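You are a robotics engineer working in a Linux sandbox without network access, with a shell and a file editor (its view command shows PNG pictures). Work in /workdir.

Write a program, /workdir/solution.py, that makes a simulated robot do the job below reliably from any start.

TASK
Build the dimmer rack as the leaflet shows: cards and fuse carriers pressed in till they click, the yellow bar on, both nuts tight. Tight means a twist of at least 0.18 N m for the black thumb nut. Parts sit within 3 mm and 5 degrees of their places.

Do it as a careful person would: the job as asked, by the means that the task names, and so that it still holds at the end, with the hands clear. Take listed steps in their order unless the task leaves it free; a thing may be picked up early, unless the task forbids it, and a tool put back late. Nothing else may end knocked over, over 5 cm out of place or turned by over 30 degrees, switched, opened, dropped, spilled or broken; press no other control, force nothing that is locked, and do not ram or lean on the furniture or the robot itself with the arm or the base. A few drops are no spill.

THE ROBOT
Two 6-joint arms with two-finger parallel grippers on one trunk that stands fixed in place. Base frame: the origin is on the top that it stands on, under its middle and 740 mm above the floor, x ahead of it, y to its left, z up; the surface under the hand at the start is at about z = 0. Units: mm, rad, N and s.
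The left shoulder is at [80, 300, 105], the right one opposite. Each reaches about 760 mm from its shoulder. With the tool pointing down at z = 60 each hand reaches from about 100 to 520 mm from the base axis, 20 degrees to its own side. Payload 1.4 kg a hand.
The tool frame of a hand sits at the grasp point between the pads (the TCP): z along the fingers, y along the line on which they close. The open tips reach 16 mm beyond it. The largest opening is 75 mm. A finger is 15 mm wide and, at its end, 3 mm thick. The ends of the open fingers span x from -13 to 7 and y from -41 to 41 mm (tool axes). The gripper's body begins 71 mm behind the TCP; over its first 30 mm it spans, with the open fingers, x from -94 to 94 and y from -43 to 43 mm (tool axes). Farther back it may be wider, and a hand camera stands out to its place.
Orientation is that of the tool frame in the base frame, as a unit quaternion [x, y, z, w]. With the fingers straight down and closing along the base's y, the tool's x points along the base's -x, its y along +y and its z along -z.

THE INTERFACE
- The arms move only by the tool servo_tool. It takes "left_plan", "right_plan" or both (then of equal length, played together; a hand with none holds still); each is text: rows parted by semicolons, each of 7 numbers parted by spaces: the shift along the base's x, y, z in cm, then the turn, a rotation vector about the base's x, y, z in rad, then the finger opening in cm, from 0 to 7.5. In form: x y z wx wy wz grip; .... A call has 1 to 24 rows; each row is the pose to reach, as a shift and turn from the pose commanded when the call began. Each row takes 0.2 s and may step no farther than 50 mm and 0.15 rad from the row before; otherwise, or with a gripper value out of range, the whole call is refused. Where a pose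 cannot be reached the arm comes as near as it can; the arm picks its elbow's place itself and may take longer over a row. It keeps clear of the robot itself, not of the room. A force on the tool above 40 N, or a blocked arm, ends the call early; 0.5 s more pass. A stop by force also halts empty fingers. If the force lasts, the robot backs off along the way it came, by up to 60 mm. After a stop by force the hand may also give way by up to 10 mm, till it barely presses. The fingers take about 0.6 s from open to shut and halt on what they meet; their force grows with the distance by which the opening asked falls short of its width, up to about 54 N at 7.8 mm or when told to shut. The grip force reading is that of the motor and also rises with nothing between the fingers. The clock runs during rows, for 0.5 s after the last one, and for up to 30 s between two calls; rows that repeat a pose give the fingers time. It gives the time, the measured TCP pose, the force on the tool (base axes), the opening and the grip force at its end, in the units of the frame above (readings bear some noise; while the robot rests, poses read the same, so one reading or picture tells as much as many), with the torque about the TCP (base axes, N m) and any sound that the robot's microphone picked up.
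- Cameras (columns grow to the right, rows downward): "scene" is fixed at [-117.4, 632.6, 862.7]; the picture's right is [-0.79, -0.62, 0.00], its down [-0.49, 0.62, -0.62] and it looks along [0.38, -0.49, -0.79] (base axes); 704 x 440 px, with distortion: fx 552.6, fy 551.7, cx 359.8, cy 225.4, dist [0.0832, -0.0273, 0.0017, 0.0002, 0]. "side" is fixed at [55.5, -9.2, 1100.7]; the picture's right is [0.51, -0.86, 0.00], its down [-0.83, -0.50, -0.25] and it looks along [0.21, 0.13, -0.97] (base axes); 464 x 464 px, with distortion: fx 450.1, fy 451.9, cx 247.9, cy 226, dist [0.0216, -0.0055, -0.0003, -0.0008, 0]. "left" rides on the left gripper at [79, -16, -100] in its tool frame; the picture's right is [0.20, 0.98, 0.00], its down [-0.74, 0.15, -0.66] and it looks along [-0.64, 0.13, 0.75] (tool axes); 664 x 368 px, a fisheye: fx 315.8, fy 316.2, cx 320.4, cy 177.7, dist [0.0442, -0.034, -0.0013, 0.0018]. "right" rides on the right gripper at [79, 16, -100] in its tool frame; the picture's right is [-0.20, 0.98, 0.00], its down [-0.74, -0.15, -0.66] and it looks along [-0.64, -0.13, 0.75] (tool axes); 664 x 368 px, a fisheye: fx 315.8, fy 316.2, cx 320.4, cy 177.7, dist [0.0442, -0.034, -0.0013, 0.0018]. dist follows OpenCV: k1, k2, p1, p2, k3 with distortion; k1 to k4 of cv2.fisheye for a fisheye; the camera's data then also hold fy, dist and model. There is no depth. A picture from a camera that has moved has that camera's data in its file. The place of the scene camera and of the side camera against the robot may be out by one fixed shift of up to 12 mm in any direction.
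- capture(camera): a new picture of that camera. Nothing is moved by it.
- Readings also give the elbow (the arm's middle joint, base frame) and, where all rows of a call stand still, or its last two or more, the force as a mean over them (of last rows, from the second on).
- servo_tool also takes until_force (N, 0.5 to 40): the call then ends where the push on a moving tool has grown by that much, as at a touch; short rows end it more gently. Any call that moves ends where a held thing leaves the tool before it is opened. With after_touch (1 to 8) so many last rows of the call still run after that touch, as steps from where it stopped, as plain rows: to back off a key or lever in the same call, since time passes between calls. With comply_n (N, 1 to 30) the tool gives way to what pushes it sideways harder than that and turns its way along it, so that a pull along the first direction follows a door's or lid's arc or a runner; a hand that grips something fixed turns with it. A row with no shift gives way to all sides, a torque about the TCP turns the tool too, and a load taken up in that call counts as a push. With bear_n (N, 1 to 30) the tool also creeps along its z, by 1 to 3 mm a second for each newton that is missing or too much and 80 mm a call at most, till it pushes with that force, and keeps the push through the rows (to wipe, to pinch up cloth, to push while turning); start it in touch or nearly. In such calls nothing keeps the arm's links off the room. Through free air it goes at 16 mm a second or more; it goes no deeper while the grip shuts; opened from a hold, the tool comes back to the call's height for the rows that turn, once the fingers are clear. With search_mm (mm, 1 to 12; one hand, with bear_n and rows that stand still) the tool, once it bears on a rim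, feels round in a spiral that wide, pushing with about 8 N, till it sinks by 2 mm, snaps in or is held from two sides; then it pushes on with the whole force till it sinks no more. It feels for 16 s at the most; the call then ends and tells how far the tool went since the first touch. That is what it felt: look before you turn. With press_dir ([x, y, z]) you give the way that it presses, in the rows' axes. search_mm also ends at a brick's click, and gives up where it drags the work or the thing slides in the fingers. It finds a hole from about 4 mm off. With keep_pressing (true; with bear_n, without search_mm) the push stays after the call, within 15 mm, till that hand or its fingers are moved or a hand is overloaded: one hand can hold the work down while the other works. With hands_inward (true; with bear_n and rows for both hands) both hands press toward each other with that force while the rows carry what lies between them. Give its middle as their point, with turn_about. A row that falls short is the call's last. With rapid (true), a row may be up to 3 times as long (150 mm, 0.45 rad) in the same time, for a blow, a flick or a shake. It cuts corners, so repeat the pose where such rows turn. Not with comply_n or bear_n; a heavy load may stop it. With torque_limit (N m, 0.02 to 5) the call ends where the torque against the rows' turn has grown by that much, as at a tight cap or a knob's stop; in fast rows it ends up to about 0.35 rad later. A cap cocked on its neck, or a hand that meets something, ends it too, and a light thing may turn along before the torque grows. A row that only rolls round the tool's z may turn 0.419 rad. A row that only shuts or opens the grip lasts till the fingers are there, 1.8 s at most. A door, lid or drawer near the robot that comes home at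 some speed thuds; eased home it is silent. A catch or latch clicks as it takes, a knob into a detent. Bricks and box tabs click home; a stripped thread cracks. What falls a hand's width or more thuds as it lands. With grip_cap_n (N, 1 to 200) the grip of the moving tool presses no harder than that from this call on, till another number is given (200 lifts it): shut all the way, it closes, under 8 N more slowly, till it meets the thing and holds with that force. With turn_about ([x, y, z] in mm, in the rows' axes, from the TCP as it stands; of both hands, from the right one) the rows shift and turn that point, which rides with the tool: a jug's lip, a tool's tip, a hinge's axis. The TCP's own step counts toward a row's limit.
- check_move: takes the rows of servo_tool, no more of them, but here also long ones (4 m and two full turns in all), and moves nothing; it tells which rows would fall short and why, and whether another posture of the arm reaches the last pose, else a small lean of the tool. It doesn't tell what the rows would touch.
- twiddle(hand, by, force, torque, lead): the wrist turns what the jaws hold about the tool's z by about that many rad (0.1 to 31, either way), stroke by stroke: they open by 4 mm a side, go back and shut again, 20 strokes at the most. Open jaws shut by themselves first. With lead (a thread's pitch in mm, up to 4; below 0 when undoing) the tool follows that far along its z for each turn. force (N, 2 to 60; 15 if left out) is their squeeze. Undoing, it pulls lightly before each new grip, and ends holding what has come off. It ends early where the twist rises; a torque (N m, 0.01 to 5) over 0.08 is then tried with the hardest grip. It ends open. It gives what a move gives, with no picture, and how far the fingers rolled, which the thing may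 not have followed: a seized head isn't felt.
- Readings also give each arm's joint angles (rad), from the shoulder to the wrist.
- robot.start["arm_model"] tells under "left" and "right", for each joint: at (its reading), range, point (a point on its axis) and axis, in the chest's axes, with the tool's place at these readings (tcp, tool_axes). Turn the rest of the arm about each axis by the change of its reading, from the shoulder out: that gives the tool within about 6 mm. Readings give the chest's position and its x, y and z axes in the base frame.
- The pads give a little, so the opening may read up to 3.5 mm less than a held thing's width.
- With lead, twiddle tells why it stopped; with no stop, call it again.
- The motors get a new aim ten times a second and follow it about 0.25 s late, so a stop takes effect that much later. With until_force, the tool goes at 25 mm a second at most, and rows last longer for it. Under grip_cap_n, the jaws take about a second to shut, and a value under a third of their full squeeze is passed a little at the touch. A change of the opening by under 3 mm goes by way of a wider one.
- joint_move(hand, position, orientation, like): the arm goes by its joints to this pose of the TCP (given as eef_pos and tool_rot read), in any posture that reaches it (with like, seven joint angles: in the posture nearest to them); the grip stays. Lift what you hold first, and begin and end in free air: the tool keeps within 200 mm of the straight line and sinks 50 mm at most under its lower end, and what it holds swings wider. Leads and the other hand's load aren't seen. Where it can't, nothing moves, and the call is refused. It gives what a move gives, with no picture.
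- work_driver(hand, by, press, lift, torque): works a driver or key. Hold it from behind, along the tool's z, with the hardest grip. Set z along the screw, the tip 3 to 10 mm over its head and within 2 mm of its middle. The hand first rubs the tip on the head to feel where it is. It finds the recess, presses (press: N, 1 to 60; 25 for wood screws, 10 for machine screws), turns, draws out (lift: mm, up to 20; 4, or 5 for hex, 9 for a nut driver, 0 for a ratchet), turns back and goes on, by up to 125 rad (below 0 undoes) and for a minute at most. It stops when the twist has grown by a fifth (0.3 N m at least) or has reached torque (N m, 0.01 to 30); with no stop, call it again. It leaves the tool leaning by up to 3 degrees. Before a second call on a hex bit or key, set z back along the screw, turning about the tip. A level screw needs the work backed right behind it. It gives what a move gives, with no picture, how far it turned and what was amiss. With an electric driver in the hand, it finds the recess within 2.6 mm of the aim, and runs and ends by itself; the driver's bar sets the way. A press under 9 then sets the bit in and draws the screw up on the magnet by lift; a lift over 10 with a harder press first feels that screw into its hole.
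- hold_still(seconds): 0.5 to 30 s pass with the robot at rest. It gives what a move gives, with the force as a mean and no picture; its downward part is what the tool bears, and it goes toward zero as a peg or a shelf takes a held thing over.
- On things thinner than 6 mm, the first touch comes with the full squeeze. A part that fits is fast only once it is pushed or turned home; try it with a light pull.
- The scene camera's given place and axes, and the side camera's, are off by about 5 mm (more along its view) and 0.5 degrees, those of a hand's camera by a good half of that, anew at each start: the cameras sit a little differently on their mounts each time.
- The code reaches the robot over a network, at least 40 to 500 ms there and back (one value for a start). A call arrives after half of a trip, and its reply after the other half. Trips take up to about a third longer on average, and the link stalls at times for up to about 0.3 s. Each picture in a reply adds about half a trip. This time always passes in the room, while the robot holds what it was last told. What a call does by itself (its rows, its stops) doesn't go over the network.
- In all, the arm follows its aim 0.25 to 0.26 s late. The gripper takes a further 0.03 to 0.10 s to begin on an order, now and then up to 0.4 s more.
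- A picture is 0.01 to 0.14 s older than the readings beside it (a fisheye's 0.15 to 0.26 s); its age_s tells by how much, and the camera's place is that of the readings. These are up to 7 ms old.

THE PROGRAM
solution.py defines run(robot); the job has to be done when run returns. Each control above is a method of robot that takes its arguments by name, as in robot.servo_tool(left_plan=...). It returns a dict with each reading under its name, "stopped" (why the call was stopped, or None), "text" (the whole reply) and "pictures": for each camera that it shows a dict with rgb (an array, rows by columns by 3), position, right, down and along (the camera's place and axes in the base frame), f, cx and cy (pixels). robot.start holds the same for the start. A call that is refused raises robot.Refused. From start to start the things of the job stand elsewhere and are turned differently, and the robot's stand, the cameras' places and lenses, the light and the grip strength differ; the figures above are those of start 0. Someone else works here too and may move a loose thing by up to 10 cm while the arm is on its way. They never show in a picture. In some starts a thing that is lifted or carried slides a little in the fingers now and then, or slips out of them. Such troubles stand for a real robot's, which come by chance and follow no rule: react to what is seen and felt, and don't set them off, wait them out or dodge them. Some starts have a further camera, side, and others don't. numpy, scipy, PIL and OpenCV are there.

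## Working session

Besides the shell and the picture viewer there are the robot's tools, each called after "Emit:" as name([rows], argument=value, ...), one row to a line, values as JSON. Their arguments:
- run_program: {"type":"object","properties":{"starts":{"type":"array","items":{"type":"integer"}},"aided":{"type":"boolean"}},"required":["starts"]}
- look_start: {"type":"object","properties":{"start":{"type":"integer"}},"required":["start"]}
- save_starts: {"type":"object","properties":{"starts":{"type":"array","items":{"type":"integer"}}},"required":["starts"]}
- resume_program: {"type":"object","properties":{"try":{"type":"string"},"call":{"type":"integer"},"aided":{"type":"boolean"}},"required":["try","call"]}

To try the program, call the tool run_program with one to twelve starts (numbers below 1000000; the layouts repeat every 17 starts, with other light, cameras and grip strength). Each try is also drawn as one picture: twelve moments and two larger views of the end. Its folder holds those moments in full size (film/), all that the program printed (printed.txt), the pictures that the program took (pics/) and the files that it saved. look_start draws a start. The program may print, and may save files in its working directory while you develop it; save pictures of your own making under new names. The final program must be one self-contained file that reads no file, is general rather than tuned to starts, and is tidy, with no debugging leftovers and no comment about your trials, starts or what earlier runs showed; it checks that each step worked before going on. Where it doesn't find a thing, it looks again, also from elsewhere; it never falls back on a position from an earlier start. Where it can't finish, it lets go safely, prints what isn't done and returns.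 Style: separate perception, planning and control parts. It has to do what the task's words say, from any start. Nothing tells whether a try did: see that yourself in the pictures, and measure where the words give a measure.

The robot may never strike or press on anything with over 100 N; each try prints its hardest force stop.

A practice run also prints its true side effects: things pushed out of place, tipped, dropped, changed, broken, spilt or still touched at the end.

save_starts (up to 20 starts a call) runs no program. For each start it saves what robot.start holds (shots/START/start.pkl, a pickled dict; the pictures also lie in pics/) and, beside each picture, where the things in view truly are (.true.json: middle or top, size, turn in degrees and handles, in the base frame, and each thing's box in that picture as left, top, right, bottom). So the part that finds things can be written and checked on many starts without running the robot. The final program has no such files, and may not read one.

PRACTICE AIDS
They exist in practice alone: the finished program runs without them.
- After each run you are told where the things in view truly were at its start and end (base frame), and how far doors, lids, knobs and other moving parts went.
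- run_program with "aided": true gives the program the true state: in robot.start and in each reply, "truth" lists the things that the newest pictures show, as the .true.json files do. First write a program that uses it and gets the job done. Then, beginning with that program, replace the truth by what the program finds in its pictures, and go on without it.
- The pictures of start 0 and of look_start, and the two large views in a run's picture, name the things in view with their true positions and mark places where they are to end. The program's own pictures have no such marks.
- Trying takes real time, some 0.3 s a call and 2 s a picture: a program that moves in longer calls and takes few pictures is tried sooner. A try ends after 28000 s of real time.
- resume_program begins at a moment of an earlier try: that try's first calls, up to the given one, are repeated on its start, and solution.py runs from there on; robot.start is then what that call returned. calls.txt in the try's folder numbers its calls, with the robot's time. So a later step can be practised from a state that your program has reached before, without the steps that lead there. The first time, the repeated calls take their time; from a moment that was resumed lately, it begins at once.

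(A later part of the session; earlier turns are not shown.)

```bash
cd /workdir && cat src/c_view.py src/d_calib.py
```

```text
# =====================================================================================
# Perception, part 1: pictures of the hand cameras, their colours and their edges
# =====================================================================================

# Colours as blobs in (log red / green, log blue / green, log green), the board being white:
# colour, weight, middle, spread of each, and the three correlations.
COLOUR_BLOBS = np.array([
    (BOARD, 0.05, 0.06, -0.20, -0.04, 0.029, 0.086, 0.14, -0.70, -0.18, 0.16),
    (BOARD, 0.95, 0.00, 0.00, -0.03, 0.020, 0.021, 0.17, -0.01, 0.02, 0.08),
    (BOARD, 0.03, -0.04, -0.02, -0.80, 0.050, 0.045, 0.35, 0.00, 0.00, 0.00),
    (MAT, 0.96, -0.29, 0.24, -0.35, 0.027, 0.022, 0.15, -0.16, 0.03, 0.02),
    (MAT, 0.04, -0.30, 0.21, -1.00, 0.050, 0.045, 0.35, 0.00, 0.00, 0.00),
    (GREY, 0.09, -0.12, 0.06, -1.64, 0.071, 0.063, 0.27, 0.56, 0.23, 0.08),
    (GREY, 0.91, -0.03, 0.07, -0.82, 0.029, 0.036, 0.32, -0.21, 0.22, 0.15),
    (BLACK, 0.26, -0.15, 0.14, -1.74, 0.100, 0.101, 0.32, -0.29, -0.10, 0.08),
    (BLACK, 0.74, 0.00, 0.03, -1.28, 0.033, 0.036, 0.29, 0.00, 0.05, 0.30),
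    (BLUE, 0.08, -0.56, 0.43, -1.38, 0.138, 0.069, 0.25, 0.10, -0.11, 0.13),
    (BLUE, 0.92, -0.42, 0.47, -0.77, 0.094, 0.054, 0.27, -0.78, 0.44, -0.29),
    (RED, 0.16, 0.87, -0.13, -1.56, 0.110, 0.094, 0.29, -0.01, -0.46, 0.04),
    (RED, 0.84, 0.83, -0.06, -1.00, 0.136, 0.044, 0.31, -0.61, -0.73, 0.56),
    (GREEN, 0.09, -0.51, -0.39, -1.16, 0.117, 0.070, 0.34, -0.06, 0.41, -0.14),
    (GREEN, 0.91, -0.55, -0.42, -0.57, 0.087, 0.062, 0.20, 0.85, 0.39, 0.40),
    (PCB, 0.06, -0.90, -0.28, -0.74, 0.189, 0.148, 0.17, 0.82, 0.42, 0.36),
    (PCB, 0.76, -0.60, -0.33, -0.60, 0.150, 0.058, 0.17, 0.78, 0.29, 0.22),
    (PCB, 0.18, -0.25, -0.14, -0.41, 0.136, 0.093, 0.36, 0.92, 0.81, 0.80),
    (YELLOW, 0.13, 0.17, -0.87, -0.53, 0.025, 0.158, 0.20, -0.44, -0.03, 0.22),
    (YELLOW, 0.87, 0.16, -0.76, 0.04, 0.021, 0.126, 0.12, -0.37, -0.11, 0.25),
    (GOLD, 0.85, 0.19, -0.54, -0.29, 0.037, 0.068, 0.31, -0.57, -0.07, 0.01),
    (GOLD, 0.15, 0.05, -0.33, 0.46, 0.050, 0.114, 0.11, -0.63, -0.45, 0.31),
    (ORANGE, 1.00, 0.49, -0.60, -0.50, 0.055, 0.142, 0.29, -0.75, 0.02, 0.00),
    (PINK, 1.00, 0.39, 0.08, -0.55, 0.037, 0.024, 0.35, 0.12, -0.40, 0.24),
    (METAL, 0.36, -0.07, 0.08, -0.69, 0.067, 0.056, 0.25, -0.83, 0.68, -0.65),
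    (METAL, 0.64, 0.02, 0.00, -0.16, 0.025, 0.031, 0.33, -0.23, 0.07, 0.47),
    (HOLE, 1.00, 0.05, -0.20, -1.80, 0.100, 0.350, 0.55, -0.70, 0.30, -0.30),
])
COLOUR_SHARES = np.array([0.25, 0.25, 0.15, 0.1, 0.03, 0.02, 0.02, 0.08, 0.02, 0.01, 0.01, 0.01, 0.02, 0.01], np.float32)
GRAZING = 0.12  # Faces seen this flat mirror the room.


def colour_features(rgb, white):
    logs = np.log(np.asarray(rgb, np.float32) / np.float32(white) + np.float32(0.05))
    return np.stack([logs[..., 0] - logs[..., 1], logs[..., 2] - logs[..., 1], logs[..., 1]], axis=-1)


def colour_likelihood(rgb, white):
    """How well pixels fit each colour; the last entry stands for an unknown colour."""
    features = colour_features(rgb, white).reshape(-1, 3)
    fits = np.zeros((ANY + 1, len(features)), np.float32)
    for colour, weight, *rest in COLOUR_BLOBS:
        a, b, c = rest[6:]
        root = np.linalg.cholesky(np.array([[1, a, b], [a, 1, c], [b, c, 1]]) * np.outer(rest[3:6], rest[3:6]))
        off = np.float32(np.linalg.inv(root)) @ (features - np.float32(rest[:3])).T
        tail = 1 / (1 + (off * off).sum(axis=0) / 5)
        fits[int(colour)] += np.float32(weight / root.diagonal().prod()) * (tail * tail) ** 2
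    fits[ANY] = COLOUR_SHARES @ fits[:ANY] + 0.3
    return fits.T.reshape(np.shape(rgb)[:-1] + (ANY + 1,))


class Lens:
    """A fisheye lens."""

    def __init__(self, picture):
        self.focal = np.array([picture["f"], picture["fy"]], np.float32)
        self.centre = np.array([picture["cx"], picture["cy"]], np.float32)
        self.k = [np.float32(k) for k in picture["dist"]]
        self.size = np.array(picture["rgb"].shape[1::-1])
        cells = np.stack(np.meshgrid(*(np.arange(n // 2) for n in self.size)), axis=-1) * 2 + 0.5
        self.cell_rays, self.cell_used = self.rays(cells).astype(np.float32), self.sees(cells)

    def stretch(self, angle):
        s, k = angle * angle, self.k
        return 1 + s * (k[0] + s * (k[1] + s * (k[2] + s * k[3])))

    def project(self, points):
        out = np.sqrt(points[..., 0] ** 2 + points[..., 1] ** 2) + 1e-6
        angle = np.minimum(np.arctan2(out, points[..., 2]), 1.5)
        return self.centre + self.focal * points[..., :2] * (angle * self.stretch(angle) / out)[..., None]

    def rays(self, pixels):
        flat = (pixels - self.centre) / self.focal
        out = angle = np.linalg.norm(flat, axis=-1, keepdims=True) + 1e-9
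        for _ in range(5):
            angle = out / self.stretch(angle)
        return np.concatenate([flat / out * np.sin(angle), np.cos(angle)], axis=-1)

    def sees(self, pixels, border=3):
        return ((pixels > border) & (pixels < self.size - 1 - border)).all(axis=-1) & (
            np.linalg.norm((pixels - self.centre) / self.focal, axis=-1) < 1.0)


def cast(things, origin, rays):
    """Depth, colour and face number where rays first meet any of the things (pairs of body and pose)."""
    depth, colour, face = np.full(len(rays), np.inf), np.full(len(rays), ANY), np.full(len(rays), -1)
    for number, (body, T) in enumerate(things):
        reach, met = body.cast(apply(inv(T), origin), rays @ T[:3, :3])
        nearer = reach < depth
        depth[nearer], colour[nearer] = reach[nearer], body.colours[met[nearer]]
        face[nearer] = 10000 * number + met[nearer]
    return depth, colour, face


class View:
    """One picture of a hand camera, with all that is known about how it was taken."""

    def __init__(self, rgb, lens, hand, stances):
        self.rgb, self.lens, self.hand, self.stances = rgb, lens, hand, stances
        self.white, self.camera, self.robot_parts, self.sighting = None, ORIGIN, [], None

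    def sample(self, pixels):
        return cv2.remap(self.rgb.astype(np.float32), pixels.astype(np.float32), None, cv2.INTER_LINEAR,
                         borderMode=cv2.BORDER_REPLICATE)

    def outline(self, body, T, others):
        """The body's edge points that should show: index, pixel, normal, colours on both sides."""
        to_camera = inv(self.camera) @ T
        points = apply(to_camera, body.edge)
        facing = np.einsum("ijk,ik->ij", body.sides, unit(inv(to_camera)[:3, 3] - body.edge)) > 0
        pixels = self.lens.project(points)
        along = self.lens.project(points + body.tangent @ to_camera[:3, :3].T) - pixels
        clear = np.linalg.norm(along, axis=1) * np.linalg.norm(points, axis=1) > 0.3 * self.lens.focal[0]
        index = np.flatnonzero(clear & self.lens.sees(pixels) & facing.any(axis=1)
                               & ~(body.smooth & facing.all(axis=1)))
        pixels, normals = pixels[index], unit(along[index]) @ [[0, 1], [-1, 0]]
        probes = pixels + np.multiply.outer([0, -0.9, 0.9], normals)
        depth, colour, face = (a.reshape(3, -1) for a in cast(
            [(body, T)] + list(others) + self.robot_parts, self.camera[:3, 3],
            self.lens.rays(probes.reshape(-1, 2)) @ self.camera[:3, :3].T))
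        span = np.linalg.norm(points[index], axis=1)
        shown = (depth[0] > span - 0.6) & (depth[1:].min(axis=0) > span - 12) & (face[1] != face[2])
        return index[shown], pixels[shown], normals[shown], colour[1:, shown].T

    def find_edges(self, body, T, others, reach):
        """Seeks the body's edges within so many pixels. Gives for each edge point its place on the body,
        the plane through the camera on which it was seen, and how good the match is (0 to 1)."""
        index, pixels, normals, colours = self.outline(body, T, others)
        if not len(index):
            return np.zeros((0, 3)), np.zeros((0, 3)), np.zeros(0)
        step = 0.5 if reach < 6 else 1.0
        pad, half = int(3 / step), int(round(0.5 / step + 0.01))
        offsets = np.arange(-int(reach / step) - pad, int(reach / step) + pad + 1) * step
        line = pixels[:, None] + offsets[:, None] * normals[:, None]
        beside = (normals @ [[0, 1], [-1, 0]])[:, None]
        rgb = (self.sample(line) + self.sample(line + beside) + self.sample(line - beside)) / 3
        level = ndimage.uniform_filter1d(rgb.mean(axis=2), 2 * pad + 1, axis=1) + 0.25 * np.mean(self.white)
        jump = np.linalg.norm(np.roll(rgb, -half, axis=1) - np.roll(rgb, half, axis=1), axis=2) / (2 * half * step)
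        fits = colour_likelihood(rgb, self.white)
        odds = np.take_along_axis(fits, colours[:, None, :], axis=2)
        known = colours != ANY
        rival = np.where((colours[:, 0] != colours[:, 1])[:, None, None], odds[..., ::-1], 0) + fits[..., ANY:]
        belief = ndimage.uniform_filter1d(odds / (odds + 0.5 * rival), pad - 1, axis=1)
        before, after = np.roll(belief, pad // 2, axis=1), np.roll(belief, -(pad // 2), axis=1)
        change = np.clip(((before - after) * [1, -1] * known[:, None]).sum(axis=2)
                         / np.maximum(known.sum(axis=1), 1)[:, None], 0, 1)
        match = np.where((colours[:, 0] == colours[:, 1])[:, None],
                         0.5 * before[..., 0] * after[..., 0], 0.12 + change) * known.any(axis=1)[:, None]
        peak = (jump >= np.roll(jump, 1, axis=1)) & (jump > np.roll(jump, -1, axis=1))
        score = (np.minimum(match * 1.3, 1) * np.tanh(jump / level / 0.12) * peak)[:, pad:-pad]
        best = (score * np.exp(-0.7 * (offsets[pad:-pad] / reach) ** 2)).argmax(axis=1)
        rows = np.arange(len(index))
        low, middle, high = (jump[rows, best + pad + k] for k in (-1, 0, 1))
        fine = np.clip(0.5 * (high - low) / np.maximum(2 * middle - low - high, 1e-6), -0.5, 0.5)
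        found = pixels + (offsets[best + pad] + fine * step)[:, None] * normals
        planes = unit(np.cross(self.lens.rays(found), self.lens.rays(found + beside[:, 0])))
        return body.edge[index], planes, score[rows, best]


def edge_rows(to_camera, points, planes, focal):
    """Misfit of edge points in pixels, and how it changes with a shift and a turn in the body's axes."""
    seen = apply(to_camera, points)
    scale = focal / np.linalg.norm(seen, axis=1)
    pull = planes @ to_camera[:3, :3] * scale[:, None]
    return (planes * seen).sum(axis=1) * scale, np.c_[pull, np.cross(points, pull)]


def about(point):
    """Turns a small shift and turn at the origin into the same motion, told at the given point."""
    lever = np.eye(6)
    lever[:3, 3:] = np.cross(np.eye(3), point).T
    return lever


def spring_at(point, mm, rad):
    return about(point).T @ np.diag(np.repeat([mm ** -2.0, rad ** -2.0], 3)) @ about(point)


def fit_pose(body, T, views, others, reaches, spring, rest=None):
    """Moves a body till its edges lie on those in the views, held by a spring to its pose of rest.
    Gives the pose, the share of its edges that were found there, and the information matrix."""
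    rest = T if rest is None else rest
    for reach in reaches:
        found = [view.find_edges(body, T, others, reach) for view in views]
        quality = np.concatenate([f[2] for f in found])
        for _ in range(4):
            rows = [edge_rows(inv(v.camera) @ T, f[0], f[1], v.lens.focal[0]) for v, f in zip(views, found)]
            misfit, slopes = (np.concatenate(part) for part in zip(*rows))
            weights = quality ** 2 / (1 + (misfit / max(reach / 4, 0.6)) ** 2) / max(reach / 3, 1)
            information = slopes.T @ (slopes * weights[:, None])
            pull = slopes.T @ (weights * misfit) + spring @ six(inv(rest) @ T)
            T = T @ small(-np.linalg.solve(information + spring, pull))
    share = (np.minimum(quality / 0.3, 1) * (abs(misfit) < 1.2)).sum() / (len(misfit) + 5)
    return T, share, information


def evolve(score, states, vary, spread, rounds, rng):
    """Improves the best of some guesses side by side. A round: how many to keep, tries for each, step size."""
    values = score(states)
    for keep, tries, size in rounds:
        best = np.argsort(-values)[:keep]
        states, values, rows = states[best], values[best], np.arange(len(best))
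        steps = rng.normal(0, size, (len(best), tries, len(spread))) * spread
        young = vary(np.repeat(states, tries, axis=0), steps.reshape(-1, len(spread)))
        marks = score(young).reshape(-1, tries)
        order = np.argsort(-marks, axis=1)[:, :max(tries // 5, 2)]
        mean = vary(states, steps[rows[:, None], order].mean(axis=1))
        pool = np.stack([states, young[rows * tries + order[:, 0]], mean])
        marks = np.stack([values, marks[rows, order[:, 0]], score(mean)])
        states, values = pool[marks.argmax(axis=0), rows], marks.max(axis=0)
    order = np.argsort(-values)
    return states[order], values[order]


class Evidence:
    """How much better each colour explains the cells (2 x 2 pixels) of a view than the known things do."""

    def __init__(self, view, fixed):
        self.view, self.shape = view, view.lens.cell_used.shape
        fits = colour_likelihood(cv2.resize(view.rgb, self.shape[::-1], interpolation=cv2.INTER_AREA), view.white)
        self.fits = np.log(fits + np.float32(0.15) * fits[..., ANY:]).astype(np.float16)
        self.backdrop = self.render(list(fixed) + view.robot_parts,
                                    np.where(view.lens.cell_used, np.inf, 0), np.full(self.shape, ANY))
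        self.explain([])

    def render(self, things, depth, colour):
        rays = self.view.lens.cell_rays.reshape(-1, 3) @ np.float32(self.view.camera[:3, :3].T)
        reach, met, _ = (a.reshape(self.shape) for a in cast(things, self.view.camera[:3, 3], rays))
        return np.float32(np.minimum(reach, depth)), np.int8(np.where(reach < depth, met, colour))

    def explain(self, things):
        """Takes these loose things as known, too."""
        self.depth, self.colour = self.render(things, *self.backdrop)
        self.explained = np.max([np.take_along_axis(self.fits, np.roll(self.colour, by, (0, 1))[..., None], axis=2)
                                 for by in ((0, 0), (0, 1), (0, -1), (1, 0), (-1, 0))], axis=0).astype(np.float32)

    def gain(self, cell, colour):
        return np.clip(self.fits.ravel()[cell * (ANY + 1) + colour] - self.explained.ravel()[cell], -2.5, 2.5)

    def cells(self, x, y, z):
        """The cell in which points (in the camera's axes) show, and their distance."""
        lens, out = self.view.lens, np.sqrt(x * x + y * y) + np.float32(1e-6)
        angle = np.minimum(np.arctan2(out, z), np.float32(1.5))
        scale = angle * lens.stretch(angle) / out
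        column, row = (np.clip((lens.centre[k] + 0.5) / 2 + lens.focal[k] / 2 * scale * value, 0,
                               self.shape[1 - k] - 1).astype(np.int32) for k, value in enumerate((x, y)))
        return row * self.shape[1] + column, np.sqrt(out * out + z * z)

    def weigh(self, skin, to_camera):
        """For each of some poses of a body's skin: the gain summed over its cells, and the number of those."""
        seen = np.float32(to_camera[:, :3, :3]) @ skin.points.T + np.float32(to_camera[:, :3, 3:])
        cell, span = self.cells(seen[:, 0], seen[:, 1], seen[:, 2])
        eyes = np.float32(inv(to_camera)[:, :3, 3])
        facing = (eyes @ skin.normals.T - (skin.points * skin.normals).sum(axis=1)) / span
        size = (np.maximum(facing - GRAZING, 0) / (1 - GRAZING) * skin.areas[((eyes - skin.middle) @ skin.sides.T).argmax(axis=1)]
                * (span < self.depth.ravel()[cell] + 4) * (self.view.lens.focal[0] / 2 / np.maximum(span, 170)) ** 2)
        return (size * self.gain(cell, skin.colours)).sum(axis=1), size.sum(axis=1)


# =====================================================================================
# Perception, part 2: where the hands and their cameras truly are, learnt from the fixture
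# =====================================================================================

WRIST_LIMIT = 1.35


class ArmModel:
    """Turns joint readings into true poses in the world. Its unknowns are the pose of the arm's foot,
    an offset and a sag of each joint, and the seat of the camera."""

    SPREAD = np.r_[[20] * 3, [0.02] * 3, [0.012] * 3, [0.04] * 3,
                   1e-6, 0.001, 0.002, 0.008, 0.01, 0.004, 2.5, 2.5, 5, [0.005] * 3]

    def __init__(self, hand, stand):
        self.hand, self.stand, self.sightings, self.finger_sighting = hand, stand, [], None
        self.adopt(np.zeros(len(self.SPREAD)))

    def adopt(self, x):
        self.x, self.base, self.mount = x, self.foot(x), MOUNT[self.hand] @ small(x[18:])

    def foot(self, x):
        return self.stand @ shift(*ARM_BASE[self.hand]) @ small(x[..., :6]) @ shift(*-ARM_BASE[self.hand])

    def bend(self, q, x=None):
        """True joint angles less the read ones."""
        x = self.x if x is None else x
        return x[..., 6:12] + x[..., 12:18] * gravity_torques(self.hand, q)

    def tool(self, q):
        """The tool's true pose at these joint readings."""
        return self.base @ forward(self.hand, q + self.bend(q))

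    def camera(self, q, x):
        return self.foot(x) @ forward(self.hand, q + self.bend(q, x)) @ MOUNT[self.hand] @ small(x[..., 18:])

    def joints(self, T):
        """The joint readings at which the tool truly has these poses, and how far they are from a limit."""
        true, margin = inverse(self.hand, inv(self.base) @ T)
        q = true - self.bend(true - self.x[6:12])
        read_margin = np.minimum(q - JOINT_LOW, JOINT_HIGH - q).min(axis=-1)
        return q, np.minimum(np.minimum(margin, read_margin), WRIST_LIMIT - abs(q[..., 4]))

    def things(self, q, gap):
        """The arm as bodies with poses."""
        starts, ends, axis, tool = link_ends(self.hand, q + self.bend(q))
        links = self.base @ pose(frame(ends - starts, axis + 0.01), starts)
        return gripper_things(self.base @ tool, gap) + [(CAMERA_ARM, self.base @ tool)] + list(zip(LINKS, links))

    def refit(self):
        """Fits the unknowns to all sightings, trusting those less that don't go with the rest."""
        q, seen, weight = (np.array(column) for column in zip(*self.sightings))
        x, probes = self.x, np.r_[np.zeros((1, len(self.x))), np.diag(1e-3 * self.SPREAD)]
        for round_ in range(5):
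            trials = (x + probes)[:, None]
            misfit, weights = six(seen @ inv(self.camera(q, trials))), weight
            if self.finger_sighting:
                mount, finger_weight = self.finger_sighting
                misfit = np.concatenate([misfit, six(mount @ inv(MOUNT[self.hand] @ small(trials[..., 18:])))], 1)
                weights = np.r_[weight, finger_weight[None]]
            slopes = np.moveaxis(misfit[1:] - misfit[0], 0, -1) / 1e-3
            strain = np.einsum("ni,nij,nj->n", misfit[0], weights, misfit[0])
            weights = weights / (1 + strain / max(12.0, 2 * np.median(strain)))[:, None, None]
            pull = np.einsum("nik,nij->kj", slopes, weights @ misfit[0][..., None])[:, 0] + x / self.SPREAD
            stiffness = np.einsum("nik,nil->kl", slopes, weights @ slopes) + np.eye(len(x))
            x = x - self.SPREAD * np.linalg.solve(stiffness, pull)
        self.adopt(x)


def loosened(information, spring):
    """The information that is left when a measured pose hangs on a spring."""
    return information - information @ np.linalg.solve(information + spring, information)


def slack_at(camera):
    return spring_at(camera[:3, 3], 0.45, 0.0018)


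def place_view(view, models):
    """Sets the view's camera from the arm's model and its own sighting, and the robot's parts in it."""
    q, gap = view.stances[view.hand]
    model = models[view.hand]
    view.camera = model.tool(q) @ model.mount
    if view.sighting:
        seen, information = view.sighting
        misfit = six(seen @ inv(view.camera))
        view.camera = small(np.linalg.solve(information + slack_at(view.camera), information @ misfit)) @ view.camera
    other = other_hand(view.hand)
    view.robot_parts = (gripper_things(view.camera @ inv(model.mount), gap) + model.things(q, gap)[4:6]
                        + models[other].things(*view.stances[other]) + [(STAND, model.base)])


def sight_fixture(view, others, reaches):
    """Measures the camera's pose against the fixture's edges. Gives the share of them that was found."""
    spring = spring_at(view.camera[:3, 3], 2.0 * reaches[0], 0.006 * reaches[0])
    T, share, information = fit_pose(FIXTURE, ORIGIN, [view], [(ROOM, ORIGIN)] + others, reaches, spring)
    view.sighting = (inv(T) @ view.camera, information) if share > 0.25 else None
    return share


def sighting_row(view):
    seen, information = view.sighting
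    return view.stances[view.hand][0], seen, loosened(information, slack_at(seen))


def sight_fingers(views, model):
    """Measures the camera's seat against the open fingers, in a picture from which the background is washed out."""
    washed = View(np.uint8(np.sort([v.rgb for v in views], axis=0)[len(views) // 2:].mean(axis=0)),
                  views[0].lens, model.hand, None)
    washed.white, washed.camera = views[0].white, model.mount
    spring = spring_at(model.mount[:3, 3], 5.0, 0.004)
    T, share, information = fit_pose(OPEN_FINGERS, ORIGIN, [washed], [], (12, 8, 5, 3, 2), spring)
    if share > 0.25:
        model.finger_sighting = (inv(T) @ washed.camera, loosened(information, spring_at(np.zeros(3), 0.3, 0.01)))
    return share


def board_white(views):
    """The colour that the lit board has for one camera."""
    samples = []
    for view in views:
        rays = view.lens.cell_rays[::4, ::4].reshape(-1, 3) @ view.camera[:3, :3].T
        colour = cast([(FIXTURE, ORIGIN)] + view.robot_parts, view.camera[:3, 3], rays)[1]
        samples.append(view.rgb[::8, ::8].reshape(-1, 3)[colour == BOARD] + 1.0)
    samples = np.concatenate(samples)
    plain = samples[(abs(np.log(samples[:, 2] / samples[:, 0])) < 0.3)
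                    & (abs(np.log(samples[:, 1] ** 2 / samples[:, 0] / samples[:, 2])) < 0.3)]
    low, high = np.percentile(plain[:, 1], (55, 90))
    return np.median(plain[(plain[:, 1] >= low) & (plain[:, 1] <= high)], axis=0)


def search_fixture(views, models, rng):
    """Finds the fixture by its colours, and with it the wrists' largest errors."""
    on_mat = Body(FIXTURE.solids + [box((-240, 200), (-480, 480), (-1, 0), MAT, traced=False)], edge_step=500.0)
    skin = Skin(on_mat, 30.0, lambda points, normals, areas: (areas > 300) & (normals[:, 2] > -0.5))
    clues = [Evidence(view, []) for view in views]
    for clue in clues:
        clue.fits = ndimage.uniform_filter(np.clip(clue.fits - clue.explained, -2.5, 2.5), (3, 3, 1))
        clue.explained[:] = 0

    def unknowns(states, hand):
        x = np.zeros((len(states), len(ArmModel.SPREAD)))
        x[:, [0, 1, 2, 9, 10, 11]] = states[:, 3:9] if hand == "left" else states[:, 9:15]
        return x

    def placement(states):
        return pose(axis_turn(2, states[:, 2]), np.c_[states[:, :2], np.zeros(len(states))])

    def score(states):
        return sum(clue.weigh(skin, inv(models[v.hand].camera(v.stances[v.hand][0], unknowns(states, v.hand)))
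                              @ placement(states))[0] for v, clue in zip(views, clues))

    guesses = np.array([(x, y, turn) + (0.0,) * 12 for x in range(-120, 121, 30) for y in range(-300, 301, 30)
                        for turn in (-0.2, 0.0, 0.2)])
    spread = np.r_[12, 12, 0.03, [5, 5, 5, 0.02, 0.02, 0.02] * 2]
    rounds = [(4, 40, 1.0)] * 3 + [(1, 80, size) for size in (1.0, 0.7, 0.7, 0.5, 0.5, 0.3, 0.3, 0.2, 0.2)]
    best = evolve(score, guesses, np.add, spread, rounds, rng)[0][:1]
    for hand, model in models.items():
        model.stand = inv(placement(best)[0]) @ model.stand
        model.adopt(unknowns(best, hand)[0])
```

```bash
cd /workdir && cat src/d_find.py src/e_scene.py
```

```text
# =====================================================================================
# Perception, part 3: finding the loose parts in several views at once
# =====================================================================================

# The colour that gives each kind away, and where on the part it lies.
MARKS = {"control card": (GREEN, (6, 0, 84)), "power card": (RED, (6, 0, 84)), "triac card": (BLUE, (6, 0, 84)),
         "bar": (YELLOW, (0, 0, 7)), "fuse carrier": (BLACK, (0, 0, 31)), "nut": (BLACK, (0, 0, 9))}
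SKINS = {kind: [Skin(body, step * (1.0 if body.radius > 30 else 0.4)) for step in (14.0, 6.0)]
         for kind, body in SHAPES.items()}
FLOOR = [(FIXTURE, ORIGIN), (ROOM, ORIGIN)]


def above_floor(points):
    on_board = (abs(points[..., 0]) < 148) & (abs(points[..., 1]) < 378)
    return points[..., 2] - BOARD_TOP * on_board


def find_leaflet(clues, rng):
    """The pose of the leaflet on its stand behind the board, by its white page against the mat."""
    page = Skin(LEAFLET, 16.0, lambda points, normals, areas: (normals[:, 0] < -0.5) & (points[:, 2] < 90))
    page.colours[:] = BOARD

    def placement(states):
        return pose(axis_turn(2, states[:, 2]), np.c_[states[:, :2], np.zeros(len(states))])

    def score(states):
        return sum(clue.weigh(page, inv(clue.view.camera) @ placement(states))[0] for clue in clues)

    guesses = np.array([(x, y, 0.0) for x in range(250, 331, 20) for y in range(-200, 201, 25)])
    rounds = [(3, 20, 1.0), (1, 40, 0.7), (1, 40, 0.5), (1, 40, 0.3)]
    return placement(evolve(score, guesses, np.add, np.array([10, 15, 0.05]), rounds, rng)[0])[0]


def shown_best(clues, point, count):
    """The views that have a point nearest and in plain sight."""
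    around = point + np.r_[np.eye(3), -np.eye(3)[:2], [(0, 0, 0)]] * 12.0
    marks = []
    for clue in clues:
        cell, span = clue.cells(*apply(inv(clue.view.camera), around).T)
        marks.append(((span < clue.depth.ravel()[cell] + 4) / np.maximum(span, 200) ** 2).sum())
    return [clues[k] for k in np.argsort(marks)[::-1][:count] if marks[k] > 0]


def support(kind, poses, clues, fine=1):
    """How much better the views are explained with such a part at each of the poses, and over how many cells."""
    weighed = [clue.weigh(SKINS[kind][fine], inv(clue.view.camera) @ poses) for clue in clues]
    return np.sum(weighed, axis=0) if clues else np.zeros((2, len(poses)))


def seeds(clues, colour, low, high, tried):
    """The places within a box at which most views show a colour that nothing known explains."""
    step = 6.0 if colour == BLACK else 8.0
    grid = np.float32(np.stack(np.meshgrid(*map(np.arange, low, high, [step] * 3), indexing="ij"), axis=-1))
    points, total, weights = grid.reshape(-1, 3), 0.0, 1.0
    for clue in clues:
        to_camera = np.float32(inv(clue.view.camera))
        cell, span = clue.cells(*(to_camera[:3, :3] @ points.T + to_camera[:3, 3:]))
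        weight = (span < clue.depth.ravel()[cell] + 4) * np.minimum(350 / span, 1) ** 2
        gain = np.maximum(clue.gain(cell, colour), clue.gain(cell, ORANGE) if colour == BLACK else -1.5)
        total, weights = total + weight * np.maximum(gain, -1.5), weights + weight
    in_rack = (abs(points[:, 0] - SLOT_X) < 56) & (abs(points[:, 1]) < 120) & (points[:, 2] < GUIDE_TOP - 10)
    total = ndimage.uniform_filter((total / weights * ~in_rack).reshape(grid.shape[:3]), 2)
    peaks = np.flatnonzero((total == ndimage.maximum_filter(total, 5)) & (total > 0.25))
    return [point for point in points[peaks[np.argsort(-total.ravel()[peaks])]] - step / 2
            if all(np.linalg.norm(point - old) > 10 for old in tried)]


def starts_at(kind, seed, rng):
    """All ways in which a part might lie with its mark at a place."""
    mark = np.array(MARKS[kind][1], float)
    if kind == "bar":
        turns = axis_turn(2, np.arange(60) * math.pi / 60)[:, None] @ axis_turn(1, np.arange(2) * math.pi / 2)
        return (pose(turns.reshape(-1, 1, 3, 3), seed)
                @ pose(p=np.outer(np.arange(-100, 101, 25), EY) - mark)).reshape(-1, 4, 4)
    turns = Rotation.random(1500 if kind in CARDS else 150, rng).as_matrix()
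    poses = pose(np.r_[turns, axis_turn(2, np.arange(12) * math.pi / 6)], seed) @ shift(*-mark)
    return poses[np.argsort(abs(above_floor(apply(poses, SHAPES[kind].corners)).min(axis=1) - 2))[:700]]


def unlike(kind, poses, count):
    """The first few poses that differ clearly from all before them."""
    axes = poses[:, :3, 2:3] if kind in ROUND else poses[:, :3, :3]
    kept = []
    for k in range(len(poses)):
        if len(kept) < count and all((axes[k] * axes[j]).sum(axis=0).min() < 0.93 for j in kept):
            kept.append(k)
    return poses[kept]


def search_poses(kind, starts, clues, rng, resting=True):
    """A few unlike poses, near those given, that explain the views well."""
    body, mark = SHAPES[kind], np.array(MARKS[kind][1], float)
    probes, size = body.corners[ConvexHull(body.corners).vertices], np.ptp(body.corners, axis=0)

    def score(poses, fine=0):
        height = above_floor(apply(poses, probes)).min(axis=1) * resting
        gain, cells = support(kind, poses, clues, fine)
        return gain - cells * (0.1 * np.maximum(-height - 1.5, 0) + 0.05 * np.clip(height - 1.5, 0, 3))

    def vary(poses, steps):
        pivot = mark + rng.uniform(0, 1.3) * (body.middle - mark)
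        return poses @ shift(*pivot) @ small(steps) @ shift(*-pivot)

    spread = np.r_[2.5 + 0.04 * size, np.minimum(20 / np.maximum(np.roll(size, 1), np.roll(size, 2)), 0.3)]
    poses = unlike(kind, evolve(score, starts, vary, spread, [(40, 10, 1.0)], rng)[0], 14)
    poses = evolve(score, poses, vary, spread, [(14, 16, 0.9), (10, 20, 0.7), (7, 24, 0.6), (7, 24, 0.4)], rng)[0]
    return evolve(lambda poses: score(poses, 1), unlike(kind, poses, 3), vary, spread,
                  [(3, 16, 0.4), (3, 16, 0.3), (3, 16, 0.2), (2, 20, 0.15)], rng)[0]


def guesses_at(kind, seed, clues, others, rng):
    if not clues:
        return []
    poses = search_poses(kind, starts_at(kind, seed, rng), clues, rng)
    if kind in ROUND:
        upright = shift(*apply(poses[0], MARKS[kind][1]) * (1, 1, 0))
        poses = np.r_[poses, [moved(upright, -above_floor(upright[:3, 3]) * EZ)]]
    return [Guess(kind, T, clues, others) for T in poses]


class Guess:
    """A part as some views suggest it: fitted to their edges, and rated by these and by their colours."""

    def __init__(self, kind, T, clues, others, spring=None, rest=None, reaches=(6, 4, 2.5, 2)):
        self.kind, self.body, self.clues = kind, SHAPES[kind], clues
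        spring = spring_at(self.body.middle, 4.0, 0.15) if spring is None else spring
        self.T, self.share, information = fit_pose(
            self.body, T, [clue.view for clue in clues[:5]], FLOOR + others, reaches, spring, rest)
        self.information = information + spring
        self.weigh()

    def weigh(self):
        gain, self.cells = support(self.kind, self.T[None], self.clues)[:, 0]
        self.gain = gain / (self.cells + 10)
        self.merit = self.gain * self.share * self.cells ** 0.25

    @property
    def sound(self):
        return self.gain > 0.7 and self.share > (0.63 if self.kind in ROUND else 0.55)


def find_parts(clues, wanted, known, low, high, rng):
    """Finds as many parts of each kind as are wanted within a box, the plainest first."""
    found, wanted, others = [], dict(wanted), list(known)
    for clue in clues:
        clue.explain(known)
    for kinds in (CARDS + ("bar",), ("fuse carrier", "nut")):
        tried = []
        for _ in range(3):
            guesses = []
            for colour in sorted({MARKS[kind][0] for kind in kinds if wanted.get(kind)}):
                rivals = [kind for kind in kinds if MARKS[kind][0] == colour]
                top = np.minimum(high, (high[0], high[1], 70 if colour == BLACK else 130))
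                count = sum(wanted.get(kind, 0) for kind in rivals) + 2
                for seed in seeds(clues, colour, low, top, tried if colour == BLACK else [])[:count]:
                    tried.append(seed)
                    guesses += [guess for kind in rivals
                                for guess in guesses_at(kind, seed, shown_best(clues, seed, 7), others, rng)]
            DEBUG.append([(g.kind, apply(g.T, g.body.middle).round(), round(np.degrees(np.arccos(g.T[2, 2]))), round(g.gain, 2), round(g.share, 2), round(g.cells), round(g.merit, 1)) for g in guesses])  # DEV
            while guesses:
                best = max(guesses, key=lambda guess: guess.merit * guess.sound)
                guesses = [guess for guess in guesses if guess is not best and guess.sound]
                if best.sound and wanted.get(best.kind):
                    found.append(best)
                    wanted[best.kind] -= 1
                    others.append((best.body, best.T))
                    for clue in clues:
                        clue.explain(others)
                    for guess in guesses:
                        guess.weigh()
            if not any(wanted.get(kind) for kind in kinds):
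                break
    return found
DEBUG = []  # DEV


# =====================================================================================
# Perception, part 4: the scene as it is believed to be, and looking at it
# =====================================================================================

BOARD_GUESS = (360.0, 0.0, 0.0)
BENCH_LOW, BENCH_HIGH = np.array([-340.0, -570.0, 6.0]), np.array([215.0, 560.0, 130.0])


class Part:
    """A part, its pose, how firmly that is known (as an information matrix), and how far it has got."""

    def __init__(self, kind, T, information):
        self.kind, self.body, self.T, self.information = kind, SHAPES[kind], T, information
        self.place, self.fast, self.set_aside, self.bad_grips = None, False, False, []


class Scene:
    """The arms, the parts found so far, and room that is kept clear because it hasn't been seen yet."""

    def __init__(self, robot):
        self.rng, self.arms, self.parts = np.random.default_rng(0), {}, []
        self.models = {hand: ArmModel(hand, shift(*-np.array(BOARD_GUESS))) for hand in HANDS}
        for hand in HANDS:
            self.arms[hand] = Arm(robot, hand, self.models[hand], self.arms)
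        self.lens = {hand: Lens(robot.start["pictures"][hand]) for hand in HANDS}
        self.white, self.leaflet, self.unseen, self.masks = {}, [], [], {}

    def holder(self, part):
        return next((arm for arm in self.arms.values() if arm.load is part), None)

    def pose_of(self, part):
        arm = self.holder(part)
        return arm.tool @ arm.hold if arm else part.T

    def middle_of(self, part):
        return apply(self.pose_of(part), part.body.middle)

    def lying(self):
        """The parts that are neither held nor in a place."""
        return [part for part in self.parts if not part.place and not self.holder(part)]

    def loose(self, without=()):
        """The leaflet and the parts, as bodies with poses."""
        return self.leaflet + [(part.body, self.pose_of(part)) for part in self.parts if part not in without]

    def things(self, without=()):
        """All but the arms."""
        return FLOOR + [(STAND, self.models["left"].base)] + self.loose(without)

    def obstacles(self, hand, without=()):
        other = self.arms[other_hand(hand)]
        return (self.things(list(without) + [self.arms[hand].load]) + self.unseen
                + other.model.things(other.q, other.gap))

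    def missing(self):
        return {kind: count - sum(part.kind == kind for part in self.parts) for kind, count in KIT.items()}

    def free_cells(self, hand, gap):
        """How far each cell of a camera's picture is from its border and from its own gripper (0 to 1)."""
        key = (hand, round(gap / 3))
        if key not in self.masks:
            lens, mount = self.lens[hand], self.models[hand].mount
            depth = cast(gripper_things(ORIGIN, gap), mount[:3, 3], lens.cell_rays.reshape(-1, 3) @ mount[:3, :3].T)[0]
            room = ndimage.distance_transform_edt(np.isinf(depth).reshape(lens.cell_used.shape) & lens.cell_used)
            self.masks[key] = np.clip((room - 3) / 16, 0, 1)
        return self.masks[key]

    def snap(self, hand):
        """A new view, placed by the arm's model alone."""
        rgb = np.array(self.arms[hand].picture()["rgb"], np.uint8)
        view = View(rgb, self.lens[hand], hand, {h: (arm.q, arm.gap) for h, arm in self.arms.items()})
        view.white = self.white.get(hand)
        place_view(view, self.models)
        return view

    def look(self, hand):
        """A new view, checked against the fixture; the arm's model learns from it."""
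        view, model = self.snap(hand), self.models[hand]
        share = sight_fixture(view, self.loose(), (8, 5, 3, 2) if len(model.sightings) < 8 else (5, 3, 2))
        if view.sighting:
            log('      look', hand, 'share %.2f' % share, 'off', six(inv(view.camera) @ view.sighting[0]) * [1, 1, 1, 57, 57, 57])  # DEV
            model.sightings.append(sighting_row(view))
            model.refit()
            place_view(view, self.models)
        return view

    def calibrate(self, views):
        """Finds the fixture and first models of the arms from a few views. Tells whether it has."""
        def set_white():
            for hand in HANDS:
                self.white[hand] = board_white([v for v in views if v.hand == hand])
            for view in views:
                view.white = self.white[view.hand]

        set_white()
        search_fixture(views, self.models, self.rng)
        for reaches in ((14, 9, 5, 3), (6, 4, 3, 2)):
            for view in views:
                view.sighting = None
                place_view(view, self.models)
            set_white()
            shares = [sight_fixture(view, [], reaches) for view in views]
            for hand, model in self.models.items():
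                model.sightings = [sighting_row(v) for v in views if v.hand == hand and v.sighting]
                if model.sightings:
                    model.refit()
        for view in views:
            place_view(view, self.models)
        return np.median(shares) > 0.4 and min(len(model.sightings) for model in self.models.values()) >= 2

    def find_missing(self, views, low=BENCH_LOW, high=BENCH_HIGH):
        """Adds the missing parts that the views show within a box."""
        for view in views:
            place_view(view, self.models)
        clues = [Evidence(view, FLOOR) for view in views]
        self.leaflet = self.leaflet or [(LEAFLET, find_leaflet(clues, self.rng))]
        for guess in find_parts(clues, self.missing(), self.loose(), np.maximum(low, BENCH_LOW),
                                np.minimum(high, BENCH_HIGH), self.rng):
            self.parts.append(Part(guess.kind, guess.T, guess.information))
            log('   found', guess.kind, self.middle_of(self.parts[-1]), 'tilt %.0f gain %.2f share %.2f' % (np.degrees(np.arccos(guess.T[2, 2])), guess.gain, guess.share))  # DEV

    def locate(self, part, views, mm=0.7, rad=0.012):
        """Measures a part anew; it is thought to have stayed put within so much.
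        Gives False if the views should show it and don't."""
        T, others, middle, arm = self.pose_of(part), self.loose([part]), part.body.middle, self.holder(part)
        clues = [Evidence(view, FLOOR + others) for view in views]
        if support(part.kind, T[None], clues)[1, 0] < 30:
            log('      hidden', part.kind)  # DEV
            return True
        guess = Guess(part.kind, T, clues, others, loosened(part.information, spring_at(middle, mm, rad)))
        log('      locate', part.kind, 'gain %.2f share %.2f cells %d' % (guess.gain, guess.share, guess.cells), 'by', about(middle) @ six(inv(T) @ guess.T) * [1, 1, 1, 57, 57, 57])  # DEV
        if not guess.sound or guess.share < 0.7:
            steps = self.rng.normal(0, 1, (200, 6)) * np.repeat([4, 0.15], 3)
            starts = T @ shift(*middle) @ small(steps) @ shift(*-middle)
            if arm:
                pads = arm.tool @ shift(z=PAD_Z)
                starts[100:] = pads @ spin(EY, self.rng.normal(0, 0.7, 100)) @ inv(pads) @ starts[100:]
            rivals = [Guess(part.kind, P, clues, others, rest=T if gap_between(P, T)[1] < 0.3 else P)
                      for P in search_poses(part.kind, np.r_[[T], starts], clues, self.rng, not arm)]
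            guess = max(rivals + [guess], key=lambda g: g.merit * (1.15 if g is guess else 1.0))
            log('      again ', part.kind, 'gain %.2f share %.2f cells %d' % (guess.gain, guess.share, guess.cells), 'by', about(middle) @ six(inv(T) @ guess.T) * [1, 1, 1, 57, 57, 57])  # DEV
        if guess.gain < 0.4 or guess.share < 0.35:
            return False
        if part.kind in ROUND:
            guess.T = pose(frame(guess.T[:3, 2], T[:3, 1]), guess.T[:3, 3])
        part.T, part.information = guess.T, guess.information
        if arm:
            arm.hold = inv(arm.tool) @ guess.T
        return True

    def strays(self, view, point):
        """The parts lying near a point that a view doesn't show as it should."""
        near = [part for part in self.lying() if np.linalg.norm(self.middle_of(part) - point) < 130]
        weighed = [support(part.kind, part.T[None], [Evidence(view, FLOOR + self.loose([part]))])[:, 0] for part in near]
        log('      strays', [(part.kind, round(gain / (cells + 10), 2), round(cells)) for part, (gain, cells) in zip(near, weighed)])  # DEV
        return [part for part, (gain, cells) in zip(near, weighed) if cells > 100 and gain < 0.6 * cells]

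    def lying_on(self, part):
        """The parts that would be lifted with this one."""
        points, eye = apply(part.T, SKINS[part.kind][1].points), self.middle_of(part) + 3000 * EZ
        span = np.linalg.norm(points - eye, axis=1)
        return [other for other in self.lying() if other is not part
                and (cast([(other.body, other.T)], eye, unit(points - eye))[0] < span - 1).sum() > 5]
```

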